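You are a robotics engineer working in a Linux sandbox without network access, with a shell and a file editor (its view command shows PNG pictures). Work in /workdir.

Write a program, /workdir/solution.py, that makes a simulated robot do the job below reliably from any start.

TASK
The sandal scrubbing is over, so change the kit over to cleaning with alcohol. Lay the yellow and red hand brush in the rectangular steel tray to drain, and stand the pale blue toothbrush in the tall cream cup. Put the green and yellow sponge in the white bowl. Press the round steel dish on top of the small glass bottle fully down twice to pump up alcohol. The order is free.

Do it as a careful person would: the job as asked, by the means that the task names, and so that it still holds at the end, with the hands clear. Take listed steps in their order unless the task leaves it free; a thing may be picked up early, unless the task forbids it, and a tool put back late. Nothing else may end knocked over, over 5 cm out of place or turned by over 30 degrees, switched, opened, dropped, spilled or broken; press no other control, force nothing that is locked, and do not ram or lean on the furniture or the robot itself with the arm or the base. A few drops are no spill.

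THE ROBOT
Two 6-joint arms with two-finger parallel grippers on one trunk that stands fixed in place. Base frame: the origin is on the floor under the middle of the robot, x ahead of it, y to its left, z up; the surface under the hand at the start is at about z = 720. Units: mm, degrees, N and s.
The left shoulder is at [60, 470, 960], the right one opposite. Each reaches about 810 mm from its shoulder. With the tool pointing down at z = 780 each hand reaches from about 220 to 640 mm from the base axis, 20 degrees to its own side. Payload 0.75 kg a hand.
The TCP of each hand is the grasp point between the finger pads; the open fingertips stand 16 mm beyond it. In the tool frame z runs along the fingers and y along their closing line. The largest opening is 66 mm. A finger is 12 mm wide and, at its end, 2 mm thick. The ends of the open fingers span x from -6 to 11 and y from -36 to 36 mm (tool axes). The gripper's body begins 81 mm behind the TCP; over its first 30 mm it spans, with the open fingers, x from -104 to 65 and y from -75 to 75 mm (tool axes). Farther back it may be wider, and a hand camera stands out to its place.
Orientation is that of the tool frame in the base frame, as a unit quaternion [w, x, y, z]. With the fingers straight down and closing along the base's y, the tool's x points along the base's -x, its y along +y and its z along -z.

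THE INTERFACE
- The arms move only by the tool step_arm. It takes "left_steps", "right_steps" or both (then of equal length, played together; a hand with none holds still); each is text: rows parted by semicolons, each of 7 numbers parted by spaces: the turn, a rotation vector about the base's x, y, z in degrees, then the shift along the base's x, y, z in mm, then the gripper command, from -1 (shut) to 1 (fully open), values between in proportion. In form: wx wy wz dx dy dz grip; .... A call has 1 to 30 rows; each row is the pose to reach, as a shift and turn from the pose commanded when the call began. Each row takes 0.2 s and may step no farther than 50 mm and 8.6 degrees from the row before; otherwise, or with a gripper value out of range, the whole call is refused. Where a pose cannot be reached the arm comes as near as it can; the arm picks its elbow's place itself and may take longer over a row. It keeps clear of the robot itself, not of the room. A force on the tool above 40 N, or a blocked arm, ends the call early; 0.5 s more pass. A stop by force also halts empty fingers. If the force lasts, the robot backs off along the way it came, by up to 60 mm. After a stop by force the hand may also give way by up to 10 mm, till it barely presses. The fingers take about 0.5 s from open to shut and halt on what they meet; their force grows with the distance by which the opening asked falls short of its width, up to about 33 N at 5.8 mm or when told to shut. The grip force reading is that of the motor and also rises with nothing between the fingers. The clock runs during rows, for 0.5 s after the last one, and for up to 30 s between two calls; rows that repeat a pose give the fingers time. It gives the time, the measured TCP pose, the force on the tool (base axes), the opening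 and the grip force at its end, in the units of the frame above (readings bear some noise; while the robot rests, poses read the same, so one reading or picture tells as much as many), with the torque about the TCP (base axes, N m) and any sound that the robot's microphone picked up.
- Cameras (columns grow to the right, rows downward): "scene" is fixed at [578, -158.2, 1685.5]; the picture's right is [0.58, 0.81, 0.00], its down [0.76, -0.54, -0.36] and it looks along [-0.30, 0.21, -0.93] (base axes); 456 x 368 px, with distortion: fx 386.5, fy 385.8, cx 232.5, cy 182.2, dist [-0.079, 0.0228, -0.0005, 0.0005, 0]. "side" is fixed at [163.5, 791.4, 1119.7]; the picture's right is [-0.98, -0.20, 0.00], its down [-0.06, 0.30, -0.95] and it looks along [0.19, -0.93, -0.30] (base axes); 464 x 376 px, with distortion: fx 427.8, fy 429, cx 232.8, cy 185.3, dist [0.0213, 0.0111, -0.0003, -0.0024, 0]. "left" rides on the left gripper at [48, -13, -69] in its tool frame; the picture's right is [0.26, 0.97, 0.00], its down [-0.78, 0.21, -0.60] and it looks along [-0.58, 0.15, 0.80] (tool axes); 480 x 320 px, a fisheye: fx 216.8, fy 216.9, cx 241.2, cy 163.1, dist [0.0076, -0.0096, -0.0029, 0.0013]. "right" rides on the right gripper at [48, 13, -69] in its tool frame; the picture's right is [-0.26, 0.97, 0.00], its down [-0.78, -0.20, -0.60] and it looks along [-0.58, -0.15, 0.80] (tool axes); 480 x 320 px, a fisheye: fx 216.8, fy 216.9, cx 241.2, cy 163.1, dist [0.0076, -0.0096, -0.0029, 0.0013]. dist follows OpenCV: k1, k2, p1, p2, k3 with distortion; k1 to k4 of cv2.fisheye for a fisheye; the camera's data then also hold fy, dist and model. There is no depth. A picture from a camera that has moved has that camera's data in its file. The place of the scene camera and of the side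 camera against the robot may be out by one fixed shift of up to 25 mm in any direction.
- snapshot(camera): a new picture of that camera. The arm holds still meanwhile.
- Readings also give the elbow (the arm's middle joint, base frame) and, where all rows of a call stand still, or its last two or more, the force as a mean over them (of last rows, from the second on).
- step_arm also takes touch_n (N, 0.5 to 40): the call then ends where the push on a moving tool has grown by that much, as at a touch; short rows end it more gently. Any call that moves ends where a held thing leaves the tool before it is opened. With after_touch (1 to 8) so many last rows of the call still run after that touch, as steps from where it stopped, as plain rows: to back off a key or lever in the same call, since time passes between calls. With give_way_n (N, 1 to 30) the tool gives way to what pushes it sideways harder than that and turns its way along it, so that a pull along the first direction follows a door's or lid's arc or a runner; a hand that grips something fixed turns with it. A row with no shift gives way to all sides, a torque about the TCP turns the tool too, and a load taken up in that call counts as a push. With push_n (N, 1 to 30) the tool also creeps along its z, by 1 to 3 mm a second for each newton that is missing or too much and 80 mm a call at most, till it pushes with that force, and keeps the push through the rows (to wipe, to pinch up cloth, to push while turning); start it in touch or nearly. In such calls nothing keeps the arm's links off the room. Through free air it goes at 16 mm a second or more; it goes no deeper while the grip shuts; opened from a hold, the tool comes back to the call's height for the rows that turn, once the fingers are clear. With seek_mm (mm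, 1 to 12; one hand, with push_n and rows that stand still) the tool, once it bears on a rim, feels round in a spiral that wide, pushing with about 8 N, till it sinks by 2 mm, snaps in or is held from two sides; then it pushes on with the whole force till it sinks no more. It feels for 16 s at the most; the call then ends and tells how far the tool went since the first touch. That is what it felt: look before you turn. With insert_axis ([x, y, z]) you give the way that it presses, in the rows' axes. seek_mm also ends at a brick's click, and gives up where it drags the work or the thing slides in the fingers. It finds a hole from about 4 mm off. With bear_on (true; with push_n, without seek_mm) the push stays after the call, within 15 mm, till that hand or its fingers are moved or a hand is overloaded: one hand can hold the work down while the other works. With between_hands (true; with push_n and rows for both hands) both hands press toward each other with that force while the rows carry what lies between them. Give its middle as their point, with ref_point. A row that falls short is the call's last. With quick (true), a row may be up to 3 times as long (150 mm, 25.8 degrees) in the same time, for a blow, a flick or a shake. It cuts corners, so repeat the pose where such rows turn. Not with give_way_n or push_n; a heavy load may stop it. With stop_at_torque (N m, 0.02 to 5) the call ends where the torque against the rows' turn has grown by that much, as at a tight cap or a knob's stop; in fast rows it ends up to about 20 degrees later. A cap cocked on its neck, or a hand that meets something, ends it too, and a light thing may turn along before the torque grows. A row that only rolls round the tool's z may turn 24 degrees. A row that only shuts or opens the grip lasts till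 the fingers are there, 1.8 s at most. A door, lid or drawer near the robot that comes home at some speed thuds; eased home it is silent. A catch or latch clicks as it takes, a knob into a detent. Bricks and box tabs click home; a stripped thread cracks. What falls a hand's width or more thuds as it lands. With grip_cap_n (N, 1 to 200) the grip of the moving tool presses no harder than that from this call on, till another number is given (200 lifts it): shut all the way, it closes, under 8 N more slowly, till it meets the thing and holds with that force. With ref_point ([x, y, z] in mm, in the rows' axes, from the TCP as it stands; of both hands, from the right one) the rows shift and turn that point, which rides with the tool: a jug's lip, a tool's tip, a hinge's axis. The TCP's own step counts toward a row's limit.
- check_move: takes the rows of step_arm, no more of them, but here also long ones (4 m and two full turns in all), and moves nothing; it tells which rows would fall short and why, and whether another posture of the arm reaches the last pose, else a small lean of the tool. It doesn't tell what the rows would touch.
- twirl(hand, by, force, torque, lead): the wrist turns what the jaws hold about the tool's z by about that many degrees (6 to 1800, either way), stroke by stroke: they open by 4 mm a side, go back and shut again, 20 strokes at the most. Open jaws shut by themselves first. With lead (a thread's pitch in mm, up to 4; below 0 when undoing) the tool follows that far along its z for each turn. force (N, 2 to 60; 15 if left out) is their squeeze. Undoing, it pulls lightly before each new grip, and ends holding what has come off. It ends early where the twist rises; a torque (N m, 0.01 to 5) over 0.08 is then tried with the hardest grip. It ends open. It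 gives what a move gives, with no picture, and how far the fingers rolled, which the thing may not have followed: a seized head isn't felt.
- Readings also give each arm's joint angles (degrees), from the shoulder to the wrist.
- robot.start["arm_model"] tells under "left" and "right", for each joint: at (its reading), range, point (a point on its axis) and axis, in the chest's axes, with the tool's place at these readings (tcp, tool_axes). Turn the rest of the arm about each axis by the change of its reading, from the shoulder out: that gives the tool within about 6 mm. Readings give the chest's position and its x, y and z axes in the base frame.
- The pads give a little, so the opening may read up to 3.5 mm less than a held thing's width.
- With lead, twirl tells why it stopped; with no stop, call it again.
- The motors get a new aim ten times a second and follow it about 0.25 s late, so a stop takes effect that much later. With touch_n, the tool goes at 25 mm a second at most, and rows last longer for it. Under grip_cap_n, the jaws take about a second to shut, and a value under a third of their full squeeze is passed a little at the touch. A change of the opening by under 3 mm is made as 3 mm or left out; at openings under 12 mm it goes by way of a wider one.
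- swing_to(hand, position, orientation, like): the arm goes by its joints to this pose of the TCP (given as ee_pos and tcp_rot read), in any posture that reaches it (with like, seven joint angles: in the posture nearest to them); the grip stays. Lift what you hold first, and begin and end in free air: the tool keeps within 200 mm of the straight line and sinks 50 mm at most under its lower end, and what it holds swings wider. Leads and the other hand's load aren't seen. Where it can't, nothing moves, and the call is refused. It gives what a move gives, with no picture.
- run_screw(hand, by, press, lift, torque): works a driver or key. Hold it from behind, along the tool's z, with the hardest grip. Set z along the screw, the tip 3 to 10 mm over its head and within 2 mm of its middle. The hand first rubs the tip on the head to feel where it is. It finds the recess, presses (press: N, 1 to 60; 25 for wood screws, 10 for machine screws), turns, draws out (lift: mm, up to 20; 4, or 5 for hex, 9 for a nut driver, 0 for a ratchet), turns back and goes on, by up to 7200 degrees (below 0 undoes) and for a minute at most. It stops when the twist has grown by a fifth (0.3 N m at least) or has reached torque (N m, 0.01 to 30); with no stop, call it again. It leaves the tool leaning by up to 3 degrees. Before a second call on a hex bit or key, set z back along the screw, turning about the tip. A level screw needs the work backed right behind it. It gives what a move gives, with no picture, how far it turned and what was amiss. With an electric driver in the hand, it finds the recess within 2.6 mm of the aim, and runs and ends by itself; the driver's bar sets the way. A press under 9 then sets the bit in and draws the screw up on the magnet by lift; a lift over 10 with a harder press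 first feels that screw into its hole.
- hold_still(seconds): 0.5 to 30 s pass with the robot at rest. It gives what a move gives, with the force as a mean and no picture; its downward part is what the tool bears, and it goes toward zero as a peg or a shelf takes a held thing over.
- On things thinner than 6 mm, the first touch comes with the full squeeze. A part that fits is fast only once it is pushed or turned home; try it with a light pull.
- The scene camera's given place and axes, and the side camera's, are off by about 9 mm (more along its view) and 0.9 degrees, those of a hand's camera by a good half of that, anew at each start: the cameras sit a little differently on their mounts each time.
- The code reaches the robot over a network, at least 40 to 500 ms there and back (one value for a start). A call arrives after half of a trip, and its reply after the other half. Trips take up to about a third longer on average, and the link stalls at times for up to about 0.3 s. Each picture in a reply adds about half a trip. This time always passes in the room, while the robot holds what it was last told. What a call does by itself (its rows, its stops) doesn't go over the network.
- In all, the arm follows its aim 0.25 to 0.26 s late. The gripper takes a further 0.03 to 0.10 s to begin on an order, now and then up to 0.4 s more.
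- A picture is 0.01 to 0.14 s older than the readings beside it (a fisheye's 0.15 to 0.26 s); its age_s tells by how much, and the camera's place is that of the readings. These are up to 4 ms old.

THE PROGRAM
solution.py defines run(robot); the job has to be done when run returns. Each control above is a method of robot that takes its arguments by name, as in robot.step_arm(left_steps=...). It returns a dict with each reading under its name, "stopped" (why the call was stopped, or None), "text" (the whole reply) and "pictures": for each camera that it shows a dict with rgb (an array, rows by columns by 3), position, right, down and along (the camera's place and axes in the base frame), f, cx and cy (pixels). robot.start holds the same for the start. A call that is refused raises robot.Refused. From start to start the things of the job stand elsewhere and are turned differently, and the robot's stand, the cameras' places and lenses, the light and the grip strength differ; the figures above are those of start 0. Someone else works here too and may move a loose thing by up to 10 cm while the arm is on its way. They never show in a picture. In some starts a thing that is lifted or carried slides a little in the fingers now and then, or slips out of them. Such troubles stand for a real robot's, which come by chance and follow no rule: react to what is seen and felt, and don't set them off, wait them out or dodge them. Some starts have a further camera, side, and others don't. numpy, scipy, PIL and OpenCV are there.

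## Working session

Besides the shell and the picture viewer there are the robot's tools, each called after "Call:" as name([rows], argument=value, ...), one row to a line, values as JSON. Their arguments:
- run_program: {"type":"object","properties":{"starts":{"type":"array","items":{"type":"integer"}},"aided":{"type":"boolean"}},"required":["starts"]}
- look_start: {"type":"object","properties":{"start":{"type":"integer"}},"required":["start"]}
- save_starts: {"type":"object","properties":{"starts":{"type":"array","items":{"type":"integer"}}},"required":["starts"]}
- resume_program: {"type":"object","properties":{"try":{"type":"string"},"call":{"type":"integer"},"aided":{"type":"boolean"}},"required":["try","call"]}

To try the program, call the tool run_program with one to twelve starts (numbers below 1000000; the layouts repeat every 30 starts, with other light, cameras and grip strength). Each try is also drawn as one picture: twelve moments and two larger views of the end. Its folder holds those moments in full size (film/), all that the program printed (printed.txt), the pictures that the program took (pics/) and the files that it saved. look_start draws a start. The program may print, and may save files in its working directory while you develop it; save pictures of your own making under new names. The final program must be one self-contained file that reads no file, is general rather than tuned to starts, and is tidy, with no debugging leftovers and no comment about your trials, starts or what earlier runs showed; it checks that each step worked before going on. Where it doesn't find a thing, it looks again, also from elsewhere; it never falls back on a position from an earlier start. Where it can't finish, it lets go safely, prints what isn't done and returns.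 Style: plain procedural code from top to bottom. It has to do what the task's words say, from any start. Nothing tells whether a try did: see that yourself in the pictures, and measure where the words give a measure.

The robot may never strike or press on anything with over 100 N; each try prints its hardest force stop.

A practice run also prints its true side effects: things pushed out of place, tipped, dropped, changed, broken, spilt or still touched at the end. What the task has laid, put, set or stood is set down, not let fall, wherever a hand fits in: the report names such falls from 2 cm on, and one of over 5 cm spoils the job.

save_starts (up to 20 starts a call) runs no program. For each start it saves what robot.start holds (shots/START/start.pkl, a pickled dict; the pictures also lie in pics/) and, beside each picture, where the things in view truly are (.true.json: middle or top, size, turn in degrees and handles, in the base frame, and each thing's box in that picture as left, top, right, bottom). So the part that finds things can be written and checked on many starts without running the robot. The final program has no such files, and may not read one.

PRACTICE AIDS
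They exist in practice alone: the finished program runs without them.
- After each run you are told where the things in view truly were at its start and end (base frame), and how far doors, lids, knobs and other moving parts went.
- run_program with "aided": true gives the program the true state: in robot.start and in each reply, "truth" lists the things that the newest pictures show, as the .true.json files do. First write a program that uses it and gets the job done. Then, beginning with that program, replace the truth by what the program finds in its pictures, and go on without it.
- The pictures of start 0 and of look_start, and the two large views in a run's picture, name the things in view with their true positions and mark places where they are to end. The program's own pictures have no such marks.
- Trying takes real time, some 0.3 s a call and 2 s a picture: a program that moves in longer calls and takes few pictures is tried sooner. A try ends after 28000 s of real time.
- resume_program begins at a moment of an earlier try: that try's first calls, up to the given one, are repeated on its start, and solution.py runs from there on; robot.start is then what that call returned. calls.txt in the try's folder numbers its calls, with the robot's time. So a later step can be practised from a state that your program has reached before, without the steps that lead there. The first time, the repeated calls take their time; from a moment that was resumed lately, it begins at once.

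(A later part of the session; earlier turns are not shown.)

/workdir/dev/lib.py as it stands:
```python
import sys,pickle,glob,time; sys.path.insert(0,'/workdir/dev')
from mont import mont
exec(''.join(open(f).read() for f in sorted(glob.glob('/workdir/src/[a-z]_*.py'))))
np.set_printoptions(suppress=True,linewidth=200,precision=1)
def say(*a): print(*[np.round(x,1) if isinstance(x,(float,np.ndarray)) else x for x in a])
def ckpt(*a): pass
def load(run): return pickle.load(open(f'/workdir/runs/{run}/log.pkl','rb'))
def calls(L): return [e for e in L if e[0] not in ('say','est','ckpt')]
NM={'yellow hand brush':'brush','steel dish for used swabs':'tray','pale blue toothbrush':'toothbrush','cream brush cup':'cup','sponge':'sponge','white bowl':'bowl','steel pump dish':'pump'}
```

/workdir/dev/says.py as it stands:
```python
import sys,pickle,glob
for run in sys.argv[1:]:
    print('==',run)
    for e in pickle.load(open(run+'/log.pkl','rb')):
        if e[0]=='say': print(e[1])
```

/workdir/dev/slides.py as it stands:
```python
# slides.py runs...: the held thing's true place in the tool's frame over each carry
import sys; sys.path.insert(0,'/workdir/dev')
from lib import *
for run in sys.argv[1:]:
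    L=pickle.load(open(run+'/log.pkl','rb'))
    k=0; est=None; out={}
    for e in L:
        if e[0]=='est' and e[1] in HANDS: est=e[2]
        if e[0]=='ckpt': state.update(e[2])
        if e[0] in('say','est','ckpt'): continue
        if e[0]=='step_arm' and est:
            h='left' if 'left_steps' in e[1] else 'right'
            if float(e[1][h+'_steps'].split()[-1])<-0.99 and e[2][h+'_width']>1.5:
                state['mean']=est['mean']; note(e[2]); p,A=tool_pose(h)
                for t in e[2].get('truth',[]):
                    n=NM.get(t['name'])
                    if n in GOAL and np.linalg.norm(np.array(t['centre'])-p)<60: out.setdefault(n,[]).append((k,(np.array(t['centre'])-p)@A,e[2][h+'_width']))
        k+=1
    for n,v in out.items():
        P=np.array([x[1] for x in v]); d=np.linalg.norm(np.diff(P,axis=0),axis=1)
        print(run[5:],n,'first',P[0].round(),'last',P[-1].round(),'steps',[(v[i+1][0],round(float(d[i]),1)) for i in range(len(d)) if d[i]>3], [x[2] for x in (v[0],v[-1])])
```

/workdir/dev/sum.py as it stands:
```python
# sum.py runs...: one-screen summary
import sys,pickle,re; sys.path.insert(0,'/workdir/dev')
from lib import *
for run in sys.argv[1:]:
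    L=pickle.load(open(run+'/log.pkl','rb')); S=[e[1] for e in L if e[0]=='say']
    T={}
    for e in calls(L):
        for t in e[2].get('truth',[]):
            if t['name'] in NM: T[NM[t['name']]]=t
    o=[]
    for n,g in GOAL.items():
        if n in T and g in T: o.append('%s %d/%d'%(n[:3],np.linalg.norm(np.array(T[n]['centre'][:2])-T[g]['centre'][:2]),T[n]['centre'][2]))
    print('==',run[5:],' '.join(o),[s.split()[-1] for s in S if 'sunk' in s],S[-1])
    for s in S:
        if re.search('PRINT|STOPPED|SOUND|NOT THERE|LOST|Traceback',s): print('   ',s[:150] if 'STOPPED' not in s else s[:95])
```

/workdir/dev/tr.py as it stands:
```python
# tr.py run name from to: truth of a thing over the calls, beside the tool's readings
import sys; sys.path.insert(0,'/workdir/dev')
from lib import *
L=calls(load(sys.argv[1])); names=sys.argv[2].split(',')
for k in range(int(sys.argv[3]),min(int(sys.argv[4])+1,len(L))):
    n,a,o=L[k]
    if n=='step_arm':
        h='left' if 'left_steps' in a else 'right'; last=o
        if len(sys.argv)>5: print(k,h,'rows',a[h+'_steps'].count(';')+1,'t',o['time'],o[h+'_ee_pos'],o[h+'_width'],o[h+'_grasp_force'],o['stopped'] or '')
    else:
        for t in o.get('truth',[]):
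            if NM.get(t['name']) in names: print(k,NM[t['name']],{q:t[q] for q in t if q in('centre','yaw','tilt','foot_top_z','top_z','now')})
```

```bash
cd /workdir && python3 dev/sum.py runs/020*; python3 dev/says.py runs/020_start18 | sed -n '/CKPT brush/,/CKPT toothbrush/p' | head -70 | cut -c1-130
```

```text
== 020_start18 bru 32/738 spo 9/769 too 18/802 ['5.7', '5.7'] [318] real time 828
    [99] STOPPED stopped in row 5 (left hand): the held thing left the tool; the commanded pose is 
    [99] PRINT the brush slipped out of the fingers
    [118] LOST {'brush'}
    [118] PRINT the brush is not where it was
    [136] LOST {'brush'}
    [153] NOT THERE [ 6.4 -3.5  9.3]
    [154] PRINT the tray is not where it was
    [168] NOT THERE [ 8.6 -5.7  9.1]
    [176] PRINT the brush is not seen in the tray
    [190] LOST {'brush'}
    [190] PRINT the brush is not where it was
    [246] LOST {'brush'}
    [248] LOST {'brush'}
    [253] LOST {'brush'}
    [276] PRINT the brush is not seen in the tray
    [290] LOST {'brush'}
    [290] PRINT the brush is not where it was
    [302] LOST {'brush'}
    [311] STOPPED stopped in row 7 (left hand): the held thing left the tool; the commanded pose is
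    [311] PRINT the brush slipped out of the fingers
== 020_start19 bru 23/738 spo 7/768 too 18/802 ['6.9', '6.7'] [169] real time 556
    [73] STOPPED stopped in row 3 (right hand): the force on the tool passed its limit at 40 N (the
    [89] STOPPED stopped in row 4 (right hand): the force on the tool passed its limit at 40 N (the
== 020_start31 bru 25/738 spo 3/771 too 19/802 ['6.4', '6.8'] [176] real time 594
    [31] STOPPED stopped in row 4 (right hand): the held thing left the tool; the commanded pose is
    [75] STOPPED stopped in row 2 (right hand): the force on the tool passed its limit at 40 N (the
    [93] STOPPED stopped in row 4 (right hand): the force on the tool passed its limit at 40 N (the
== 020_start32 bru 22/738 spo 6/768 too 18/802 ['6.2', '6.5'] [186] real time 562
    [29] STOPPED stopped in row 4 (right hand): the held thing left the tool; the commanded pose is
    [131] LOST {'toothbrush'}
    [131] PRINT the toothbrush is not where it was
== 020_start33 bru 23/738 spo 7/768 too 18/802 ['6.6', '7.1'] [198] real time 637
    [30] STOPPED stopped in row 4 (right hand): the held thing left the tool; the commanded pose is
    [132] LOST {'toothbrush'}
    [132] PRINT the toothbrush is not where it was
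    [144] LOST {'toothbrush'}
    [169] NOT THERE [ 5.9 -0.6  7.6]
== 020_start34 bru 24/738 spo 8/769 too 19/802 ['6.6', '6.3'] [179] real time 553
    [84] STOPPED stopped in row 3 (right hand): the force on the tool passed its limit at 40 N (the
    [93] LOST {'brush'}
    [93] PRINT the brush is not where it was
== 020_start35 bru 24/738 spo 8/769 too 18/802 ['6.5', '6.4'] [172] real time 498
    [32] STOPPED stopped in row 2 (right hand): the held thing left the tool; the commanded pose is
    [84] STOPPED stopped in row 4 (right hand): the force on the tool passed its limit at 40 N (the
== 020_start36 bru 24/738 spo 6/768 too 18/802 ['6.2', '6.6'] [157] real time 506
== 020_start37 bru 25/738 spo 5/767 too 19/802 ['5.6', '6.6'] [165] real time 502
    [88] PRINT the brush has moved
== 020_start40 bru 24/738 spo 8/769 too 18/802 ['6.4', '5.5'] [159] real time 476
[84] CKPT brush
[84] plan brush left 0.9 [12.  0.  7.] [0. 0. 0.]
[90] brush 110 True off [  0.2   0.  112.3] 51.9
[92] brush 60 True off [ 0.6 -0.8 61.4] 51.9
[94] brush 36 True off [ 0.7 -0.8 37.3] 51.9
[97] brush 0 True off [-0.3  0.1  0.9] 51.9
[98] width 29.7 31.1
[99] STOPPED stopped in row 5 (left hand): the held thing left the tool; the commanded pose is now the measured one
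[99] PRINT the brush slipped out of the fingers
[103] cover brush [0.0, 0.0, 0.046, -0.013]
[105] plan brush left 0.6 [12.  0.  7.] [0. 0. 0.]
[109] brush 110 True off [  0.7  -1.8 109.6] 51.9
[111] brush 60 True off [-1.  -1.2 60.3] 51.9
[113] brush 36 True off [ 0.7 -1.8 38.5] 51.9
[118] LOST {'brush'}
[118] PRINT the brush is not where it was
[122] cover brush [0.0, 0.0, 0.052, -0.013]
[124] plan brush left 0.7 [12.  0.  7.] [0. 0. 0.]
[128] brush 110 True off [  0.5  -1.5 109.1] 51.9
[130] brush 60 True off [ 1.1 -0.  62.5] 51.9
[133] brush 36 True off [ 0.3 -1.3 36.4] 51.9
[136] LOST {'brush'}
[136] brush 0 ? off [-0.9  0.1  0.1] 51.9
[137] width 29.5 31.2
[138] width 29.5 30.9
[138] rest 0.6 [-25.    0.    5.3] [0. 3. 0.]
[141] vantage [106.5 -61.2 122.2] {'tray'}
[146] tray 33 True off [ 0.6  1.1 31.6] 29.5
[150] tray 9.0 True off [ 1.1 -1.3  9.7] 23.9
[153] NOT THERE [ 6.4 -3.5  9.3]
[154] PRINT the tray is not where it was
[157] rest 0.6 [-25.    0.    5.3] [0. 3. 0.]
[160] vantage [107.2 -59.  119.6] {'tray'}
[163] tray 33 True off [ 0.8 -1.2 33.3] 23.9
[165] tray 9.0 True off [0.9 0.9 9.2] 23.9
[168] NOT THERE [ 8.6 -5.7  9.1]
[169] tray 0 True off [ 0.6 -9.9  9.1] 23.9
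[176] cover brush [0.134, 0.0, 0.302, -0.001]
[176] PRINT the brush is not seen in the tray
[177] cover brush [0.135, 0.0, 0.297, -0.0]
[183] plan brush left 59.7 [12.   0.  10.8] [ -6.  -10.    0.5]
[188] brush 110 True off [ -1.    1.3 110.5] 51.9
[190] LOST {'brush'}
[190] PRINT the brush is not where it was
[192] CKPT toothbrush
[228] CKPT brush
[231] cover brush [0.134, 0.0, 0.25, -0.0]
[239] plan brush left 59.3 [12.   0.  10.8] [ -6.  -10.    0.5]
[244] brush 110 True off [  0.1   0.6 111.2] 51.9
[246] LOST {'brush'}
[246] brush 60 ? off [-0.2 -0.5 61. ] 51.9
[248] LOST {'brush'}
[248] brush 36 ? off [ 0.1 -0.1 36.8] 51.9
[253] LOST {'brush'}
[253] brush 0 ? off [-0.2  0.8  1.6] 51.9
[254] width 29.5 30.9
[255] width 29.4 30.3
[255] rest 0.2 [25.  -0.   5.3] [ -4.7   0.  179.9]
[259] vantage [-60.3 106.3 216.9] {'tray'}
[263] tray 33 True off [-0.3  0.8 33.2] 29.4
[266] tray 9.0 True off [-0.3  0.   9.5] 29.4
[269] tray 0 True off [ 0.4 -0.5  0.5] 29.3
[276] cover brush [0.17, 0.0, 0.217, -0.001]
[276] PRINT the brush is not seen in the tray
[277] cover brush [0.16, 0.0, 0.209, 0.001]
[283] plan brush left 22.0 [12.  0.  7.] [0. 0. 0.]
[288] brush 110 True off [  1.1  -0.3 113.3] 51.9
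[290] LOST {'brush'}
[290] PRINT the brush is not where it was
[294] cover brush [0.145, 0.0, 0.206, 0.001]
```

```bash
cd /workdir && python3 dev/says.py runs/020_start31 | sed -n '/CKPT sponge/,/CKPT pump/p' | head -20; python3 dev/slides.py runs/020* | grep -v tooth | cut -c1-230; python3 dev/tr.py 020_start18 brush,tray 80 280 | uniq -f1 | awk '!s[$2 $4 $5 $6 $8]++' | cut -c1-150
```

```text
[17] CKPT sponge
[17] plan sponge right 17.9 [-33.   18.   14.5] [  9.6   7.1 -44.3]
[21] sponge 110 True off [ -0.1   0.2 109.2] 65.9
[23] sponge 60 True off [ 0.2  0.2 59.7] 65.9
[25] sponge 36 True off [-0.4 -0.5 36.2] 65.9
[30] sponge 0 True off [-0.2  0.8  0.6] 65.9
[31] STOPPED stopped in row 4 (right hand): the held thing left the tool; the commanded pose is now the measured one
[31] width 28.6 4.3
[32] width 28.4 4.3
[32] rest 3.1 [17.5 -0.  41. ] [-54.1  -0.  171.7]
[36] vantage [-49.1  89.  112.9] {'bowl', 'brush'}
[40] bowl 74 False off [14.7 -0.9 75.9] 28.4
[44] bowl 29.5 True off [ 5.7 -1.4 28.7] 28.4
[49] bowl 0 True off [-0.3 -0.2  0.4] 28.1
[56] cover sponge [0.0, 0.0, 0.177, 0.006]
[56] CKPT pump
[168] CKPT sponge
[170] cover sponge [0.0, 0.0, 0.176, 0.011]
[170] CKPT pump
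020_start18 brush first [16. -3. 12.] last [-21.   5.   5.] steps [(140, 6.8), (147, 3.0), (156, 4.5), (159, 4.2), (254, 11.1), (257, 7.2), (310, 33.4)] [29.7, 30.4]
020_start19 brush first [28. -5. 21.] last [23.  1. 19.] steps [(108, 6.7)] [30.4, 30.2]
020_start31 brush first [13.  4. 11.] last [13. -1.  9.] steps [(111, 4.4)] [28.9, 28.9]
020_start32 brush first [-7.  2. 14.] last [-7. -0. 13.] steps [] [29.8, 29.8]
020_start33 brush first [24.  5. 24.] last [25.  8. 25.] steps [(102, 4.3)] [30.2, 30.2]
020_start34 brush first [20.  3. 10.] last [19. -3.  9.] steps [(115, 6.1)] [29.0, 29.0]
020_start35 brush first [15. -2. 11.] last [14. -2.  8.] steps [] [29.3, 29.3]
020_start36 brush first [-8.  3. 11.] last [-10.  -1.  11.] steps [(96, 4.1)] [29.6, 29.6]
020_start37 brush first [-8. -3. 10.] last [-9. -3.  9.] steps [] [29.5, 29.5]
020_start40 brush first [29.  4. 24.] last [34.  1. 23.] steps [(95, 5.9)] [30.1, 30.1]
90 brush {'centre': [405.0, 224.0, 732.0], 'yaw': -91.0, 'tilt': 0, 'foot_top_z': [720.0, 744.0]}
90 tray {'centre': [298.0, 316.0, 729.0], 'yaw': 55.0, 'tilt': 0, 'foot_top_z': [720.0, 738.0]}
103 brush {'centre': [425.0, 219.0, 731.0], 'yaw': -82.0, 'tilt': 178, 'foot_top_z': [716.0, 746.0]}
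139 brush {'centre': [428.0, 216.0, 856.0], 'yaw': -82.0, 'tilt': 178, 'foot_top_z': [841.0, 871.0]}
141 brush {'centre': [394.0, 239.0, 859.0], 'yaw': 54.0, 'tilt': 174, 'foot_top_z': [839.0, 879.0]}
146 brush {'centre': [286.0, 301.0, 769.0], 'yaw': 55.0, 'tilt': 174, 'foot_top_z': [749.0, 790.0]}
150 brush {'centre': [288.0, 299.0, 744.0], 'yaw': 54.0, 'tilt': 171, 'foot_top_z': [720.0, 768.0]}
154 brush {'centre': [293.0, 295.0, 744.0], 'yaw': 54.0, 'tilt': 172, 'foot_top_z': [720.0, 767.0]}
157 brush {'centre': [293.0, 479.0, 850.0], 'yaw': -1.0, 'tilt': 174, 'foot_top_z': [830.0, 870.0]}
160 brush {'centre': [394.0, 241.0, 853.0], 'yaw': 54.0, 'tilt': 172, 'foot_top_z': [830.0, 876.0]}
163 brush {'centre': [288.0, 299.0, 768.0], 'yaw': 54.0, 'tilt': 172, 'foot_top_z': [745.0, 791.0]}
165 brush {'centre': [286.0, 300.0, 744.0], 'yaw': 54.0, 'tilt': 172, 'foot_top_z': [721.0, 767.0]}
169 brush {'centre': [295.0, 293.0, 744.0], 'yaw': 54.0, 'tilt': 171, 'foot_top_z': [720.0, 768.0]}
169 tray {'centre': [298.0, 315.0, 729.0], 'yaw': 55.0, 'tilt': 0, 'foot_top_z': [720.0, 738.0]}
256 brush {'centre': [296.0, 294.0, 956.0], 'yaw': 53.0, 'tilt': 171, 'foot_top_z': [932.0, 980.0]}
259 brush {'centre': [251.0, 441.0, 963.0], 'yaw': -126.0, 'tilt': 170, 'foot_top_z': [938.0, 988.0]}
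263 brush {'centre': [311.0, 334.0, 782.0], 'yaw': -126.0, 'tilt': 169, 'foot_top_z': [755.0, 808.0]}
266 brush {'centre': [312.0, 333.0, 758.0], 'yaw': -126.0, 'tilt': 169, 'foot_top_z': [732.0, 785.0]}
269 brush {'centre': [313.0, 334.0, 749.0], 'yaw': -126.0, 'tilt': 169, 'foot_top_z': [723.0, 776.0]}
272 brush {'centre': [314.0, 333.0, 744.0], 'yaw': -126.0, 'tilt': 171, 'foot_top_z': [720.0, 768.0]}
```

```bash
cd /workdir && ls && ls runs | tail -20 && wc -l src/* && cat src/a_head.py src/b_model.py
```

```text
dev
pics
runs
shots
solution.py
src
start0
view
016_start19
016_start30
016_start41
017_start19
018_start10
018_start18
019_start10
019_start14
019_start18
019_start8
020_start18
020_start19
020_start31
020_start32
020_start33
020_start34
020_start35
020_start36
020_start37
020_start40
   93 src/a_head.py
  169 src/b_model.py
  361 src/c_vision.py
  216 src/d_motion.py
  377 src/e_tasks.py
 1216 total
"""Puts the hand brush, the toothbrush and the sponge away and pumps the alcohol bottle twice.

The hand cameras find the things by their outlines. The same fits calibrate the arms'
joint readings, so that things and fingertips are known in one frame. Units: mm, degrees, N.
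"""
from itertools import product

import cv2
import numpy as np
from scipy.ndimage import map_coordinates
from scipy.spatial.transform import Rotation

TABLE = 720.0
UP = np.array([0.0, 0.0, 1.0])
HANDS = ("left", "right")
OTHER = {"left": "right", "right": "left"}
SIDE = {"left": -1.0, "right": 1.0}

state = {}


class Trouble(Exception):
    """A step did not work; the text says why."""


class Missing(Trouble):
    """A thing was not found anywhere on the table."""


def rot(vector):
    return cv2.Rodrigues(np.radians(np.asarray(vector, float)))[0]


def rotvec(matrix):
    return np.degrees(Rotation.from_matrix(matrix).as_rotvec())


def unit(vector):
    return vector / np.linalg.norm(vector, axis=-1, keepdims=True)


def heading(yaw):
    return np.array([np.cos(np.radians(yaw)), np.sin(np.radians(yaw)), 0.0])


def combine(frame, pose):
    """A pose (place, axes) that is given within a frame, as seen from outside it."""
    return frame[0] + frame[1] @ pose[0], frame[1] @ pose[1]


def invert(pose):
    return -pose[0] @ pose[1], pose[1].T


# ---------------------------------------------------------------- arm geometry

SHOULDER = {"left": np.array([60.0, 470.0, 960.0]), "right": np.array([60.0, -470.0, 960.0])}
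UPPER_ARM, FOREARM, HAND_LENGTH, ARM_BEND = 305.9, 300.0, 200.0, 11.31
LIMITS = np.array([[-120, 120], [-60, 68], [24, 165], [-150, 150], [14, 122], [-170, 170]], float)
WRIST_TO_TOOL = np.array([[0.0, 0.0, 1.0], [0.0, 1.0, 0.0], [-1.0, 0.0, 0.0]])
DOWN = np.diag([-1.0, 1.0, -1.0])
TIP = np.array([4.0, 0.0, 16.0])


def forward(hand, q):
    """Place and axes of the tool at these joint angles."""
    side = SIDE[hand]
    waist = rot([0, 0, side * q[0]])
    elbow = SHOULDER[hand] + waist @ rot([0, q[1] + ARM_BEND, 0]) @ (UP * UPPER_ARM)
    forearm = waist @ rot([0, q[1] + q[2] - 90, 0])
    axes = (forearm @ rot([side * q[3], 0, 0]) @ rot([0, q[4], 0]) @ rot([side * q[5], 0, 0])
            @ WRIST_TO_TOOL)
    return elbow + forearm[:, 0] * FOREARM + axes[:, 2] * HAND_LENGTH, axes


def inverse(hand, place, axes):
    """Joint angles for a tool pose; the arm is stretched toward a pose that is too far."""
    side = SIDE[hand]
    wrist = place - axes[:, 2] * HAND_LENGTH - SHOULDER[hand]
    span = np.clip(np.linalg.norm(wrist), 50.0, UPPER_ARM + FOREARM - 0.5)
    waist = np.degrees(np.arctan2(wrist[1], wrist[0]))
    rise = np.arctan2(wrist[2], np.hypot(wrist[0], wrist[1]))
    upper = np.arccos((UPPER_ARM ** 2 + span ** 2 - FOREARM ** 2) / (2 * UPPER_ARM * span))
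    lower = np.arccos((FOREARM ** 2 + span ** 2 - UPPER_ARM ** 2) / (2 * FOREARM * span))
    shoulder = 90 - np.degrees(rise + upper) - ARM_BEND
    pitch = np.degrees(lower - rise)
    m = (rot([0, 0, waist]) @ rot([0, pitch, 0])).T @ axes @ WRIST_TO_TOOL.T
    return np.array([side * waist, shoulder, pitch + 90 - shoulder,
                     side * np.degrees(np.arctan2(m[1, 0], -m[2, 0])),
                     np.degrees(np.arccos(np.clip(m[0, 0], -1, 1))),
                     side * np.degrees(np.arctan2(m[0, 1], m[0, 2]))])


# ---------------------------------------------------------------- what the things look like

def curve(corners, step, closed=True):
    """Evenly spaced points on a counter-clockwise polyline, with their outward normals."""
    corners = np.array([*corners, corners[0]] if closed else corners, float)
    along = np.r_[0, np.cumsum(np.linalg.norm(np.diff(corners, axis=0), axis=1))]
    count = round(along[-1] / step)
    at = (np.arange(count) + 0.5) * along[-1] / count
    points, ahead, behind = (np.c_[np.interp(at + d, along, corners[:, 0]), np.interp(at + d, along, corners[:, 1])]
                             for d in (0, 1, -1))
    return points, unit(ahead - behind) @ [[0, -1], [1, 0]]


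def rounded(half_length, half_width, radius, step=5.0):
    corners = [np.array([sx * (half_length - radius), sy * (half_width - radius)]) + radius * heading(90 * k + a)[:2]
               for k, (sx, sy) in enumerate([(1, 1), (-1, 1), (-1, -1), (1, -1)]) for a in range(0, 91, 5)]
    return curve(corners, step)


def ring(radius, step=5.0):
    return rounded(radius, radius, radius, step)


def mirrored(profile, step=5.0, closed=True):
    """Outline from half widths along the length, running from the +x end round to it."""
    return curve([(x, w) for x, w in profile[::-1]] + [(x, -w) for x, w in profile], step, closed)


def edge(outline, far, near, channel, kind, least, slants=(-9.0, 9.0)):
    """An outline: its heights where it faces away from and toward the camera, how it shows,
    and between which slants of the line of sight the thing itself does not hide it."""
    return dict(points=outline[0], normals=outline[1], far=TABLE + far, near=TABLE + near,
                channel=channel, kind=kind, least=least, slants=slants)


EDGES = {
    "sponge": [edge(rounded(46.6, 31.6, 8), 30.4, 25.3, "green", "rise", 0.08)],
    "brush": [edge(mirrored([(-77.3, 2), (-75, 7.5), (-70.5, 11.5), (-64, 13.3), (-55, 13), (-35, 10.8),
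                             (-22, 12.5), (-8, 15.7), (71, 15.7), (75.5, 14), (77.3, 10)]),
                   20.5, 16.3, "warm", "rise", 0.15),
              edge(curve([(-8, -11), (-8, 11)], 2.5, False), 23, 23, "red", "rise", 0.12),
              edge(curve([(-55.5, 9), (-55.5, -9)], 2.5, False), 23, 23, "red", "rise", 0.12)],
    "toothbrush": [edge(mirrored([(-88.3, 1), (-86.5, 3.3), (-82, 4.7), (-60, 5.3), (-35, 5.9), (-10, 5.6),
                                  (10, 4.7), (30, 3.2), (45, 2.5), (52, 2.8)], 5.0, False),
                        5.5, 4.4, "blue", "rise", 0.05),
                   edge(rounded(13.5, 5, 1, 4.0) + np.array([[[74.5, 0]], [[0, 0]]]), 13, 7, "light", "fall", 0.08)],
    "tray": [edge(rounded(63.1, 43.1, 12), 17, 18.5, "light", "fall", 0.12),
             edge(rounded(56, 36, 7, 8.0), 8, 8, "light", "rise", 0.12, (-9, 0.4))],
    "bowl": [edge(ring(54.8, 8.0), 59.4, 57.4, "light", "valley", 0.025),
             edge(ring(53.4, 8.0), 59, 59, "light", "rise", 0.12, (-9, 0.25)),
             edge(ring(45.3, 8.0), 17.5, 17.5, "teal", "rise", 0.015, (-9, 0.1))],
    "cup": [edge(ring(37.0, 4.0), 94.2, 94.2, "light", "ridge", 0.035)],
    "pump": [edge(ring(7.2, 2.5), 96, 96, "light", "fall", 0.06),
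             edge(ring(16.3, 3.0), 99.5, 99.5, "light", "any", 0.06, (-9, 0.05)),
             edge(ring(19.0, 3.0), 79, 79, "light", "rise", 0.15, (0, 9)),
             edge(ring(21.6, 3.0), 68, 68, "teal", "fall", 0.018, (-0.05, 9))],
}
SYMMETRY = {"sponge": 180, "brush": 360, "toothbrush": 360, "tray": 180, "bowl": 0, "cup": 0, "pump": 0}
THINGS = tuple(EDGES)
GOAL = {"brush": "tray", "sponge": "bowl", "toothbrush": "cup"}
CONTENT = {vessel: name for name, vessel in GOAL.items()}

# The share of an outline that has to fit for a thing to be found, and to be confirmed where it was.
GOOD_FIT = {**dict.fromkeys(THINGS, 0.7), "tray": 0.65, "pump": 0.55}
FAIR_FIT = {**dict.fromkeys(THINGS, 0.6), "tray": 0.54, "bowl": 0.4, "cup": 0.4, "pump": 0.45}
GLIMPSE = 0.12  # the least share of an outline in view by which a thing can be confirmed
SIGHT = {**dict.fromkeys(THINGS, 520), "pump": 430}

# Half length, half width, corner radius and height of the room that each thing takes up.
BULK = {"sponge": (47, 32, 8, 32), "brush": (78, 16, 8, 24), "toothbrush": (89, 6, 4, 15),
        "tray": (65, 45, 14, 18), "bowl": (55, 55, 55, 59), "cup": (38, 38, 38, 95),
        "pump": (33, 33, 33, 101)}
WIDTHS = {"brush": (12, 40), "sponge": (20, 36), "toothbrush": (2, 16)}  # finger openings that tell of a hold

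# Silhouette of the finger near the hand camera and of the far one: x, outward from the pad, z.
FINGER_EDGES = np.array([[[15.85, 11.58, -15], [10.28, -0.75, 13.31], [-1.56, -0.09, 16.44], [-5.53, 0.09, -20]],
                         [[15.68, 11.55, -15], [9.09, -0.08, 15.54], [-1.06, -0.02, 15.71], [-8.76, 0.02, -20]]])
# Cuts through a finger: z, x from and to, outward from the pad from and to.
FINGER_CUTS = np.array([[16, -2, 10, 0, 2], [-15, -10, 17, 0, 13], [-42, -22, 24, 1, 24],
                        [-50, -25, 33, 2, 27], [-58, -25, 33, 3, 28], [-66, -22, 24, 6, 27],
                        [-81, -20, 22, 8, 27]], float)


# ---------------------------------------------------------------- the estimate

# For each hand: errors of its six joint readings, of its base's place and of its camera's aim,
# and a passing error of the tool's pose. For each thing: x, y and yaw.
HAND_SPREAD = np.array([0.9, 0.6, 0.8, 2.2, 1.4, 2.2, 3, 3, 2.5, 0.3, 0.3, 0.3, 0.9, 0.9, 0.9, 0.22, 0.22, 0.18])
DRIFT = np.r_[0.02 * HAND_SPREAD, 0.02 * HAND_SPREAD, np.full(3 * len(THINGS), 0.1)]
SLOT = {hand: 18 * k + np.arange(18) for k, hand in enumerate(HANDS)}
SLOT.update({name: 36 + 3 * k + np.arange(3) for k, name in enumerate(THINGS)})


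def begin(robot):
    spread = np.r_[HAND_SPREAD, HAND_SPREAD, np.full(3 * len(THINGS), 100.0)]
    state.update(robot=robot, mean=np.zeros(len(spread)), cov=np.diag(spread ** 2), known=set(), placed={},
                 hints={}, doubts={}, mount={}, outlines={hand: [] for hand in HANDS}, white={}, grasp={}, strokes=0,
                 held=dict.fromkeys(HANDS), opening=dict.fromkeys(HANDS, 66.0))
    note(robot.start)


def note(reading):
    """Keeps the newest readings, and the joint angles that go with their tool poses."""
    state.update(reading=reading, joints={})
    for hand in HANDS:
        axes = Rotation.from_quat(np.roll(reading[hand + "_tcp_rot"], -1)).as_matrix()
        state["joints"][hand] = inverse(hand, np.array(reading[hand + "_ee_pos"], float), axes)


def forget(slots, values, spread):
    """Starts these entries of the estimate afresh."""
    state["mean"][slots] = values
    state["cov"][slots, :] = 0
    state["cov"][:, slots] = 0
    state["cov"][slots, slots] = np.square(spread)


def lose(name, spot):
    """Gives a thing up as missing; it is to be looked for at this spot first."""
    state["known"].discard(name)
    state["hints"][name] = (1.0, spot[:2])


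def where(name):
    return state["mean"][SLOT[name]].copy()


def frame_of(name):
    pose = where(name)
    return np.r_[pose[:2], TABLE], rot([0, 0, pose[2]])


def joints(hand):
    return state["joints"][hand].copy()


def width(hand):
    return float(state["reading"][hand + "_width"])


def tool_pose(hand, mean=None):
    """Where the tool truly is, as far as the estimate tells."""
    error = (state["mean"] if mean is None else mean)[SLOT[hand]]
    place, axes = forward(hand, joints(hand) + error[:6])
    return place + error[6:9] + error[12:15], rot(error[15:18]) @ axes


def joints_for(hand, place, axes):
    """The joint readings at which the tool truly has this pose."""
    error = state["mean"][SLOT[hand]]
    return inverse(hand, place - error[6:9] - error[12:15], rot(-error[15:18]) @ axes) - error[:6]


def reachable(hand, place, axes, margin=0.0):
    q = joints_for(hand, place, axes)
    return bool(np.all(q > LIMITS[:, 0] + margin) and np.all(q < LIMITS[:, 1] - margin))


def mount_pose(hand, mean=None):
    """The hand camera in the tool's frame."""
    place, axes = state["mount"][hand]
    turn = rot((state["mean"] if mean is None else mean)[SLOT[hand][9:12]])
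    return TIP + turn @ (place - TIP), turn @ axes


def camera_pose(hand, mean=None):
    return combine(tool_pose(hand, mean), mount_pose(hand, mean))
```

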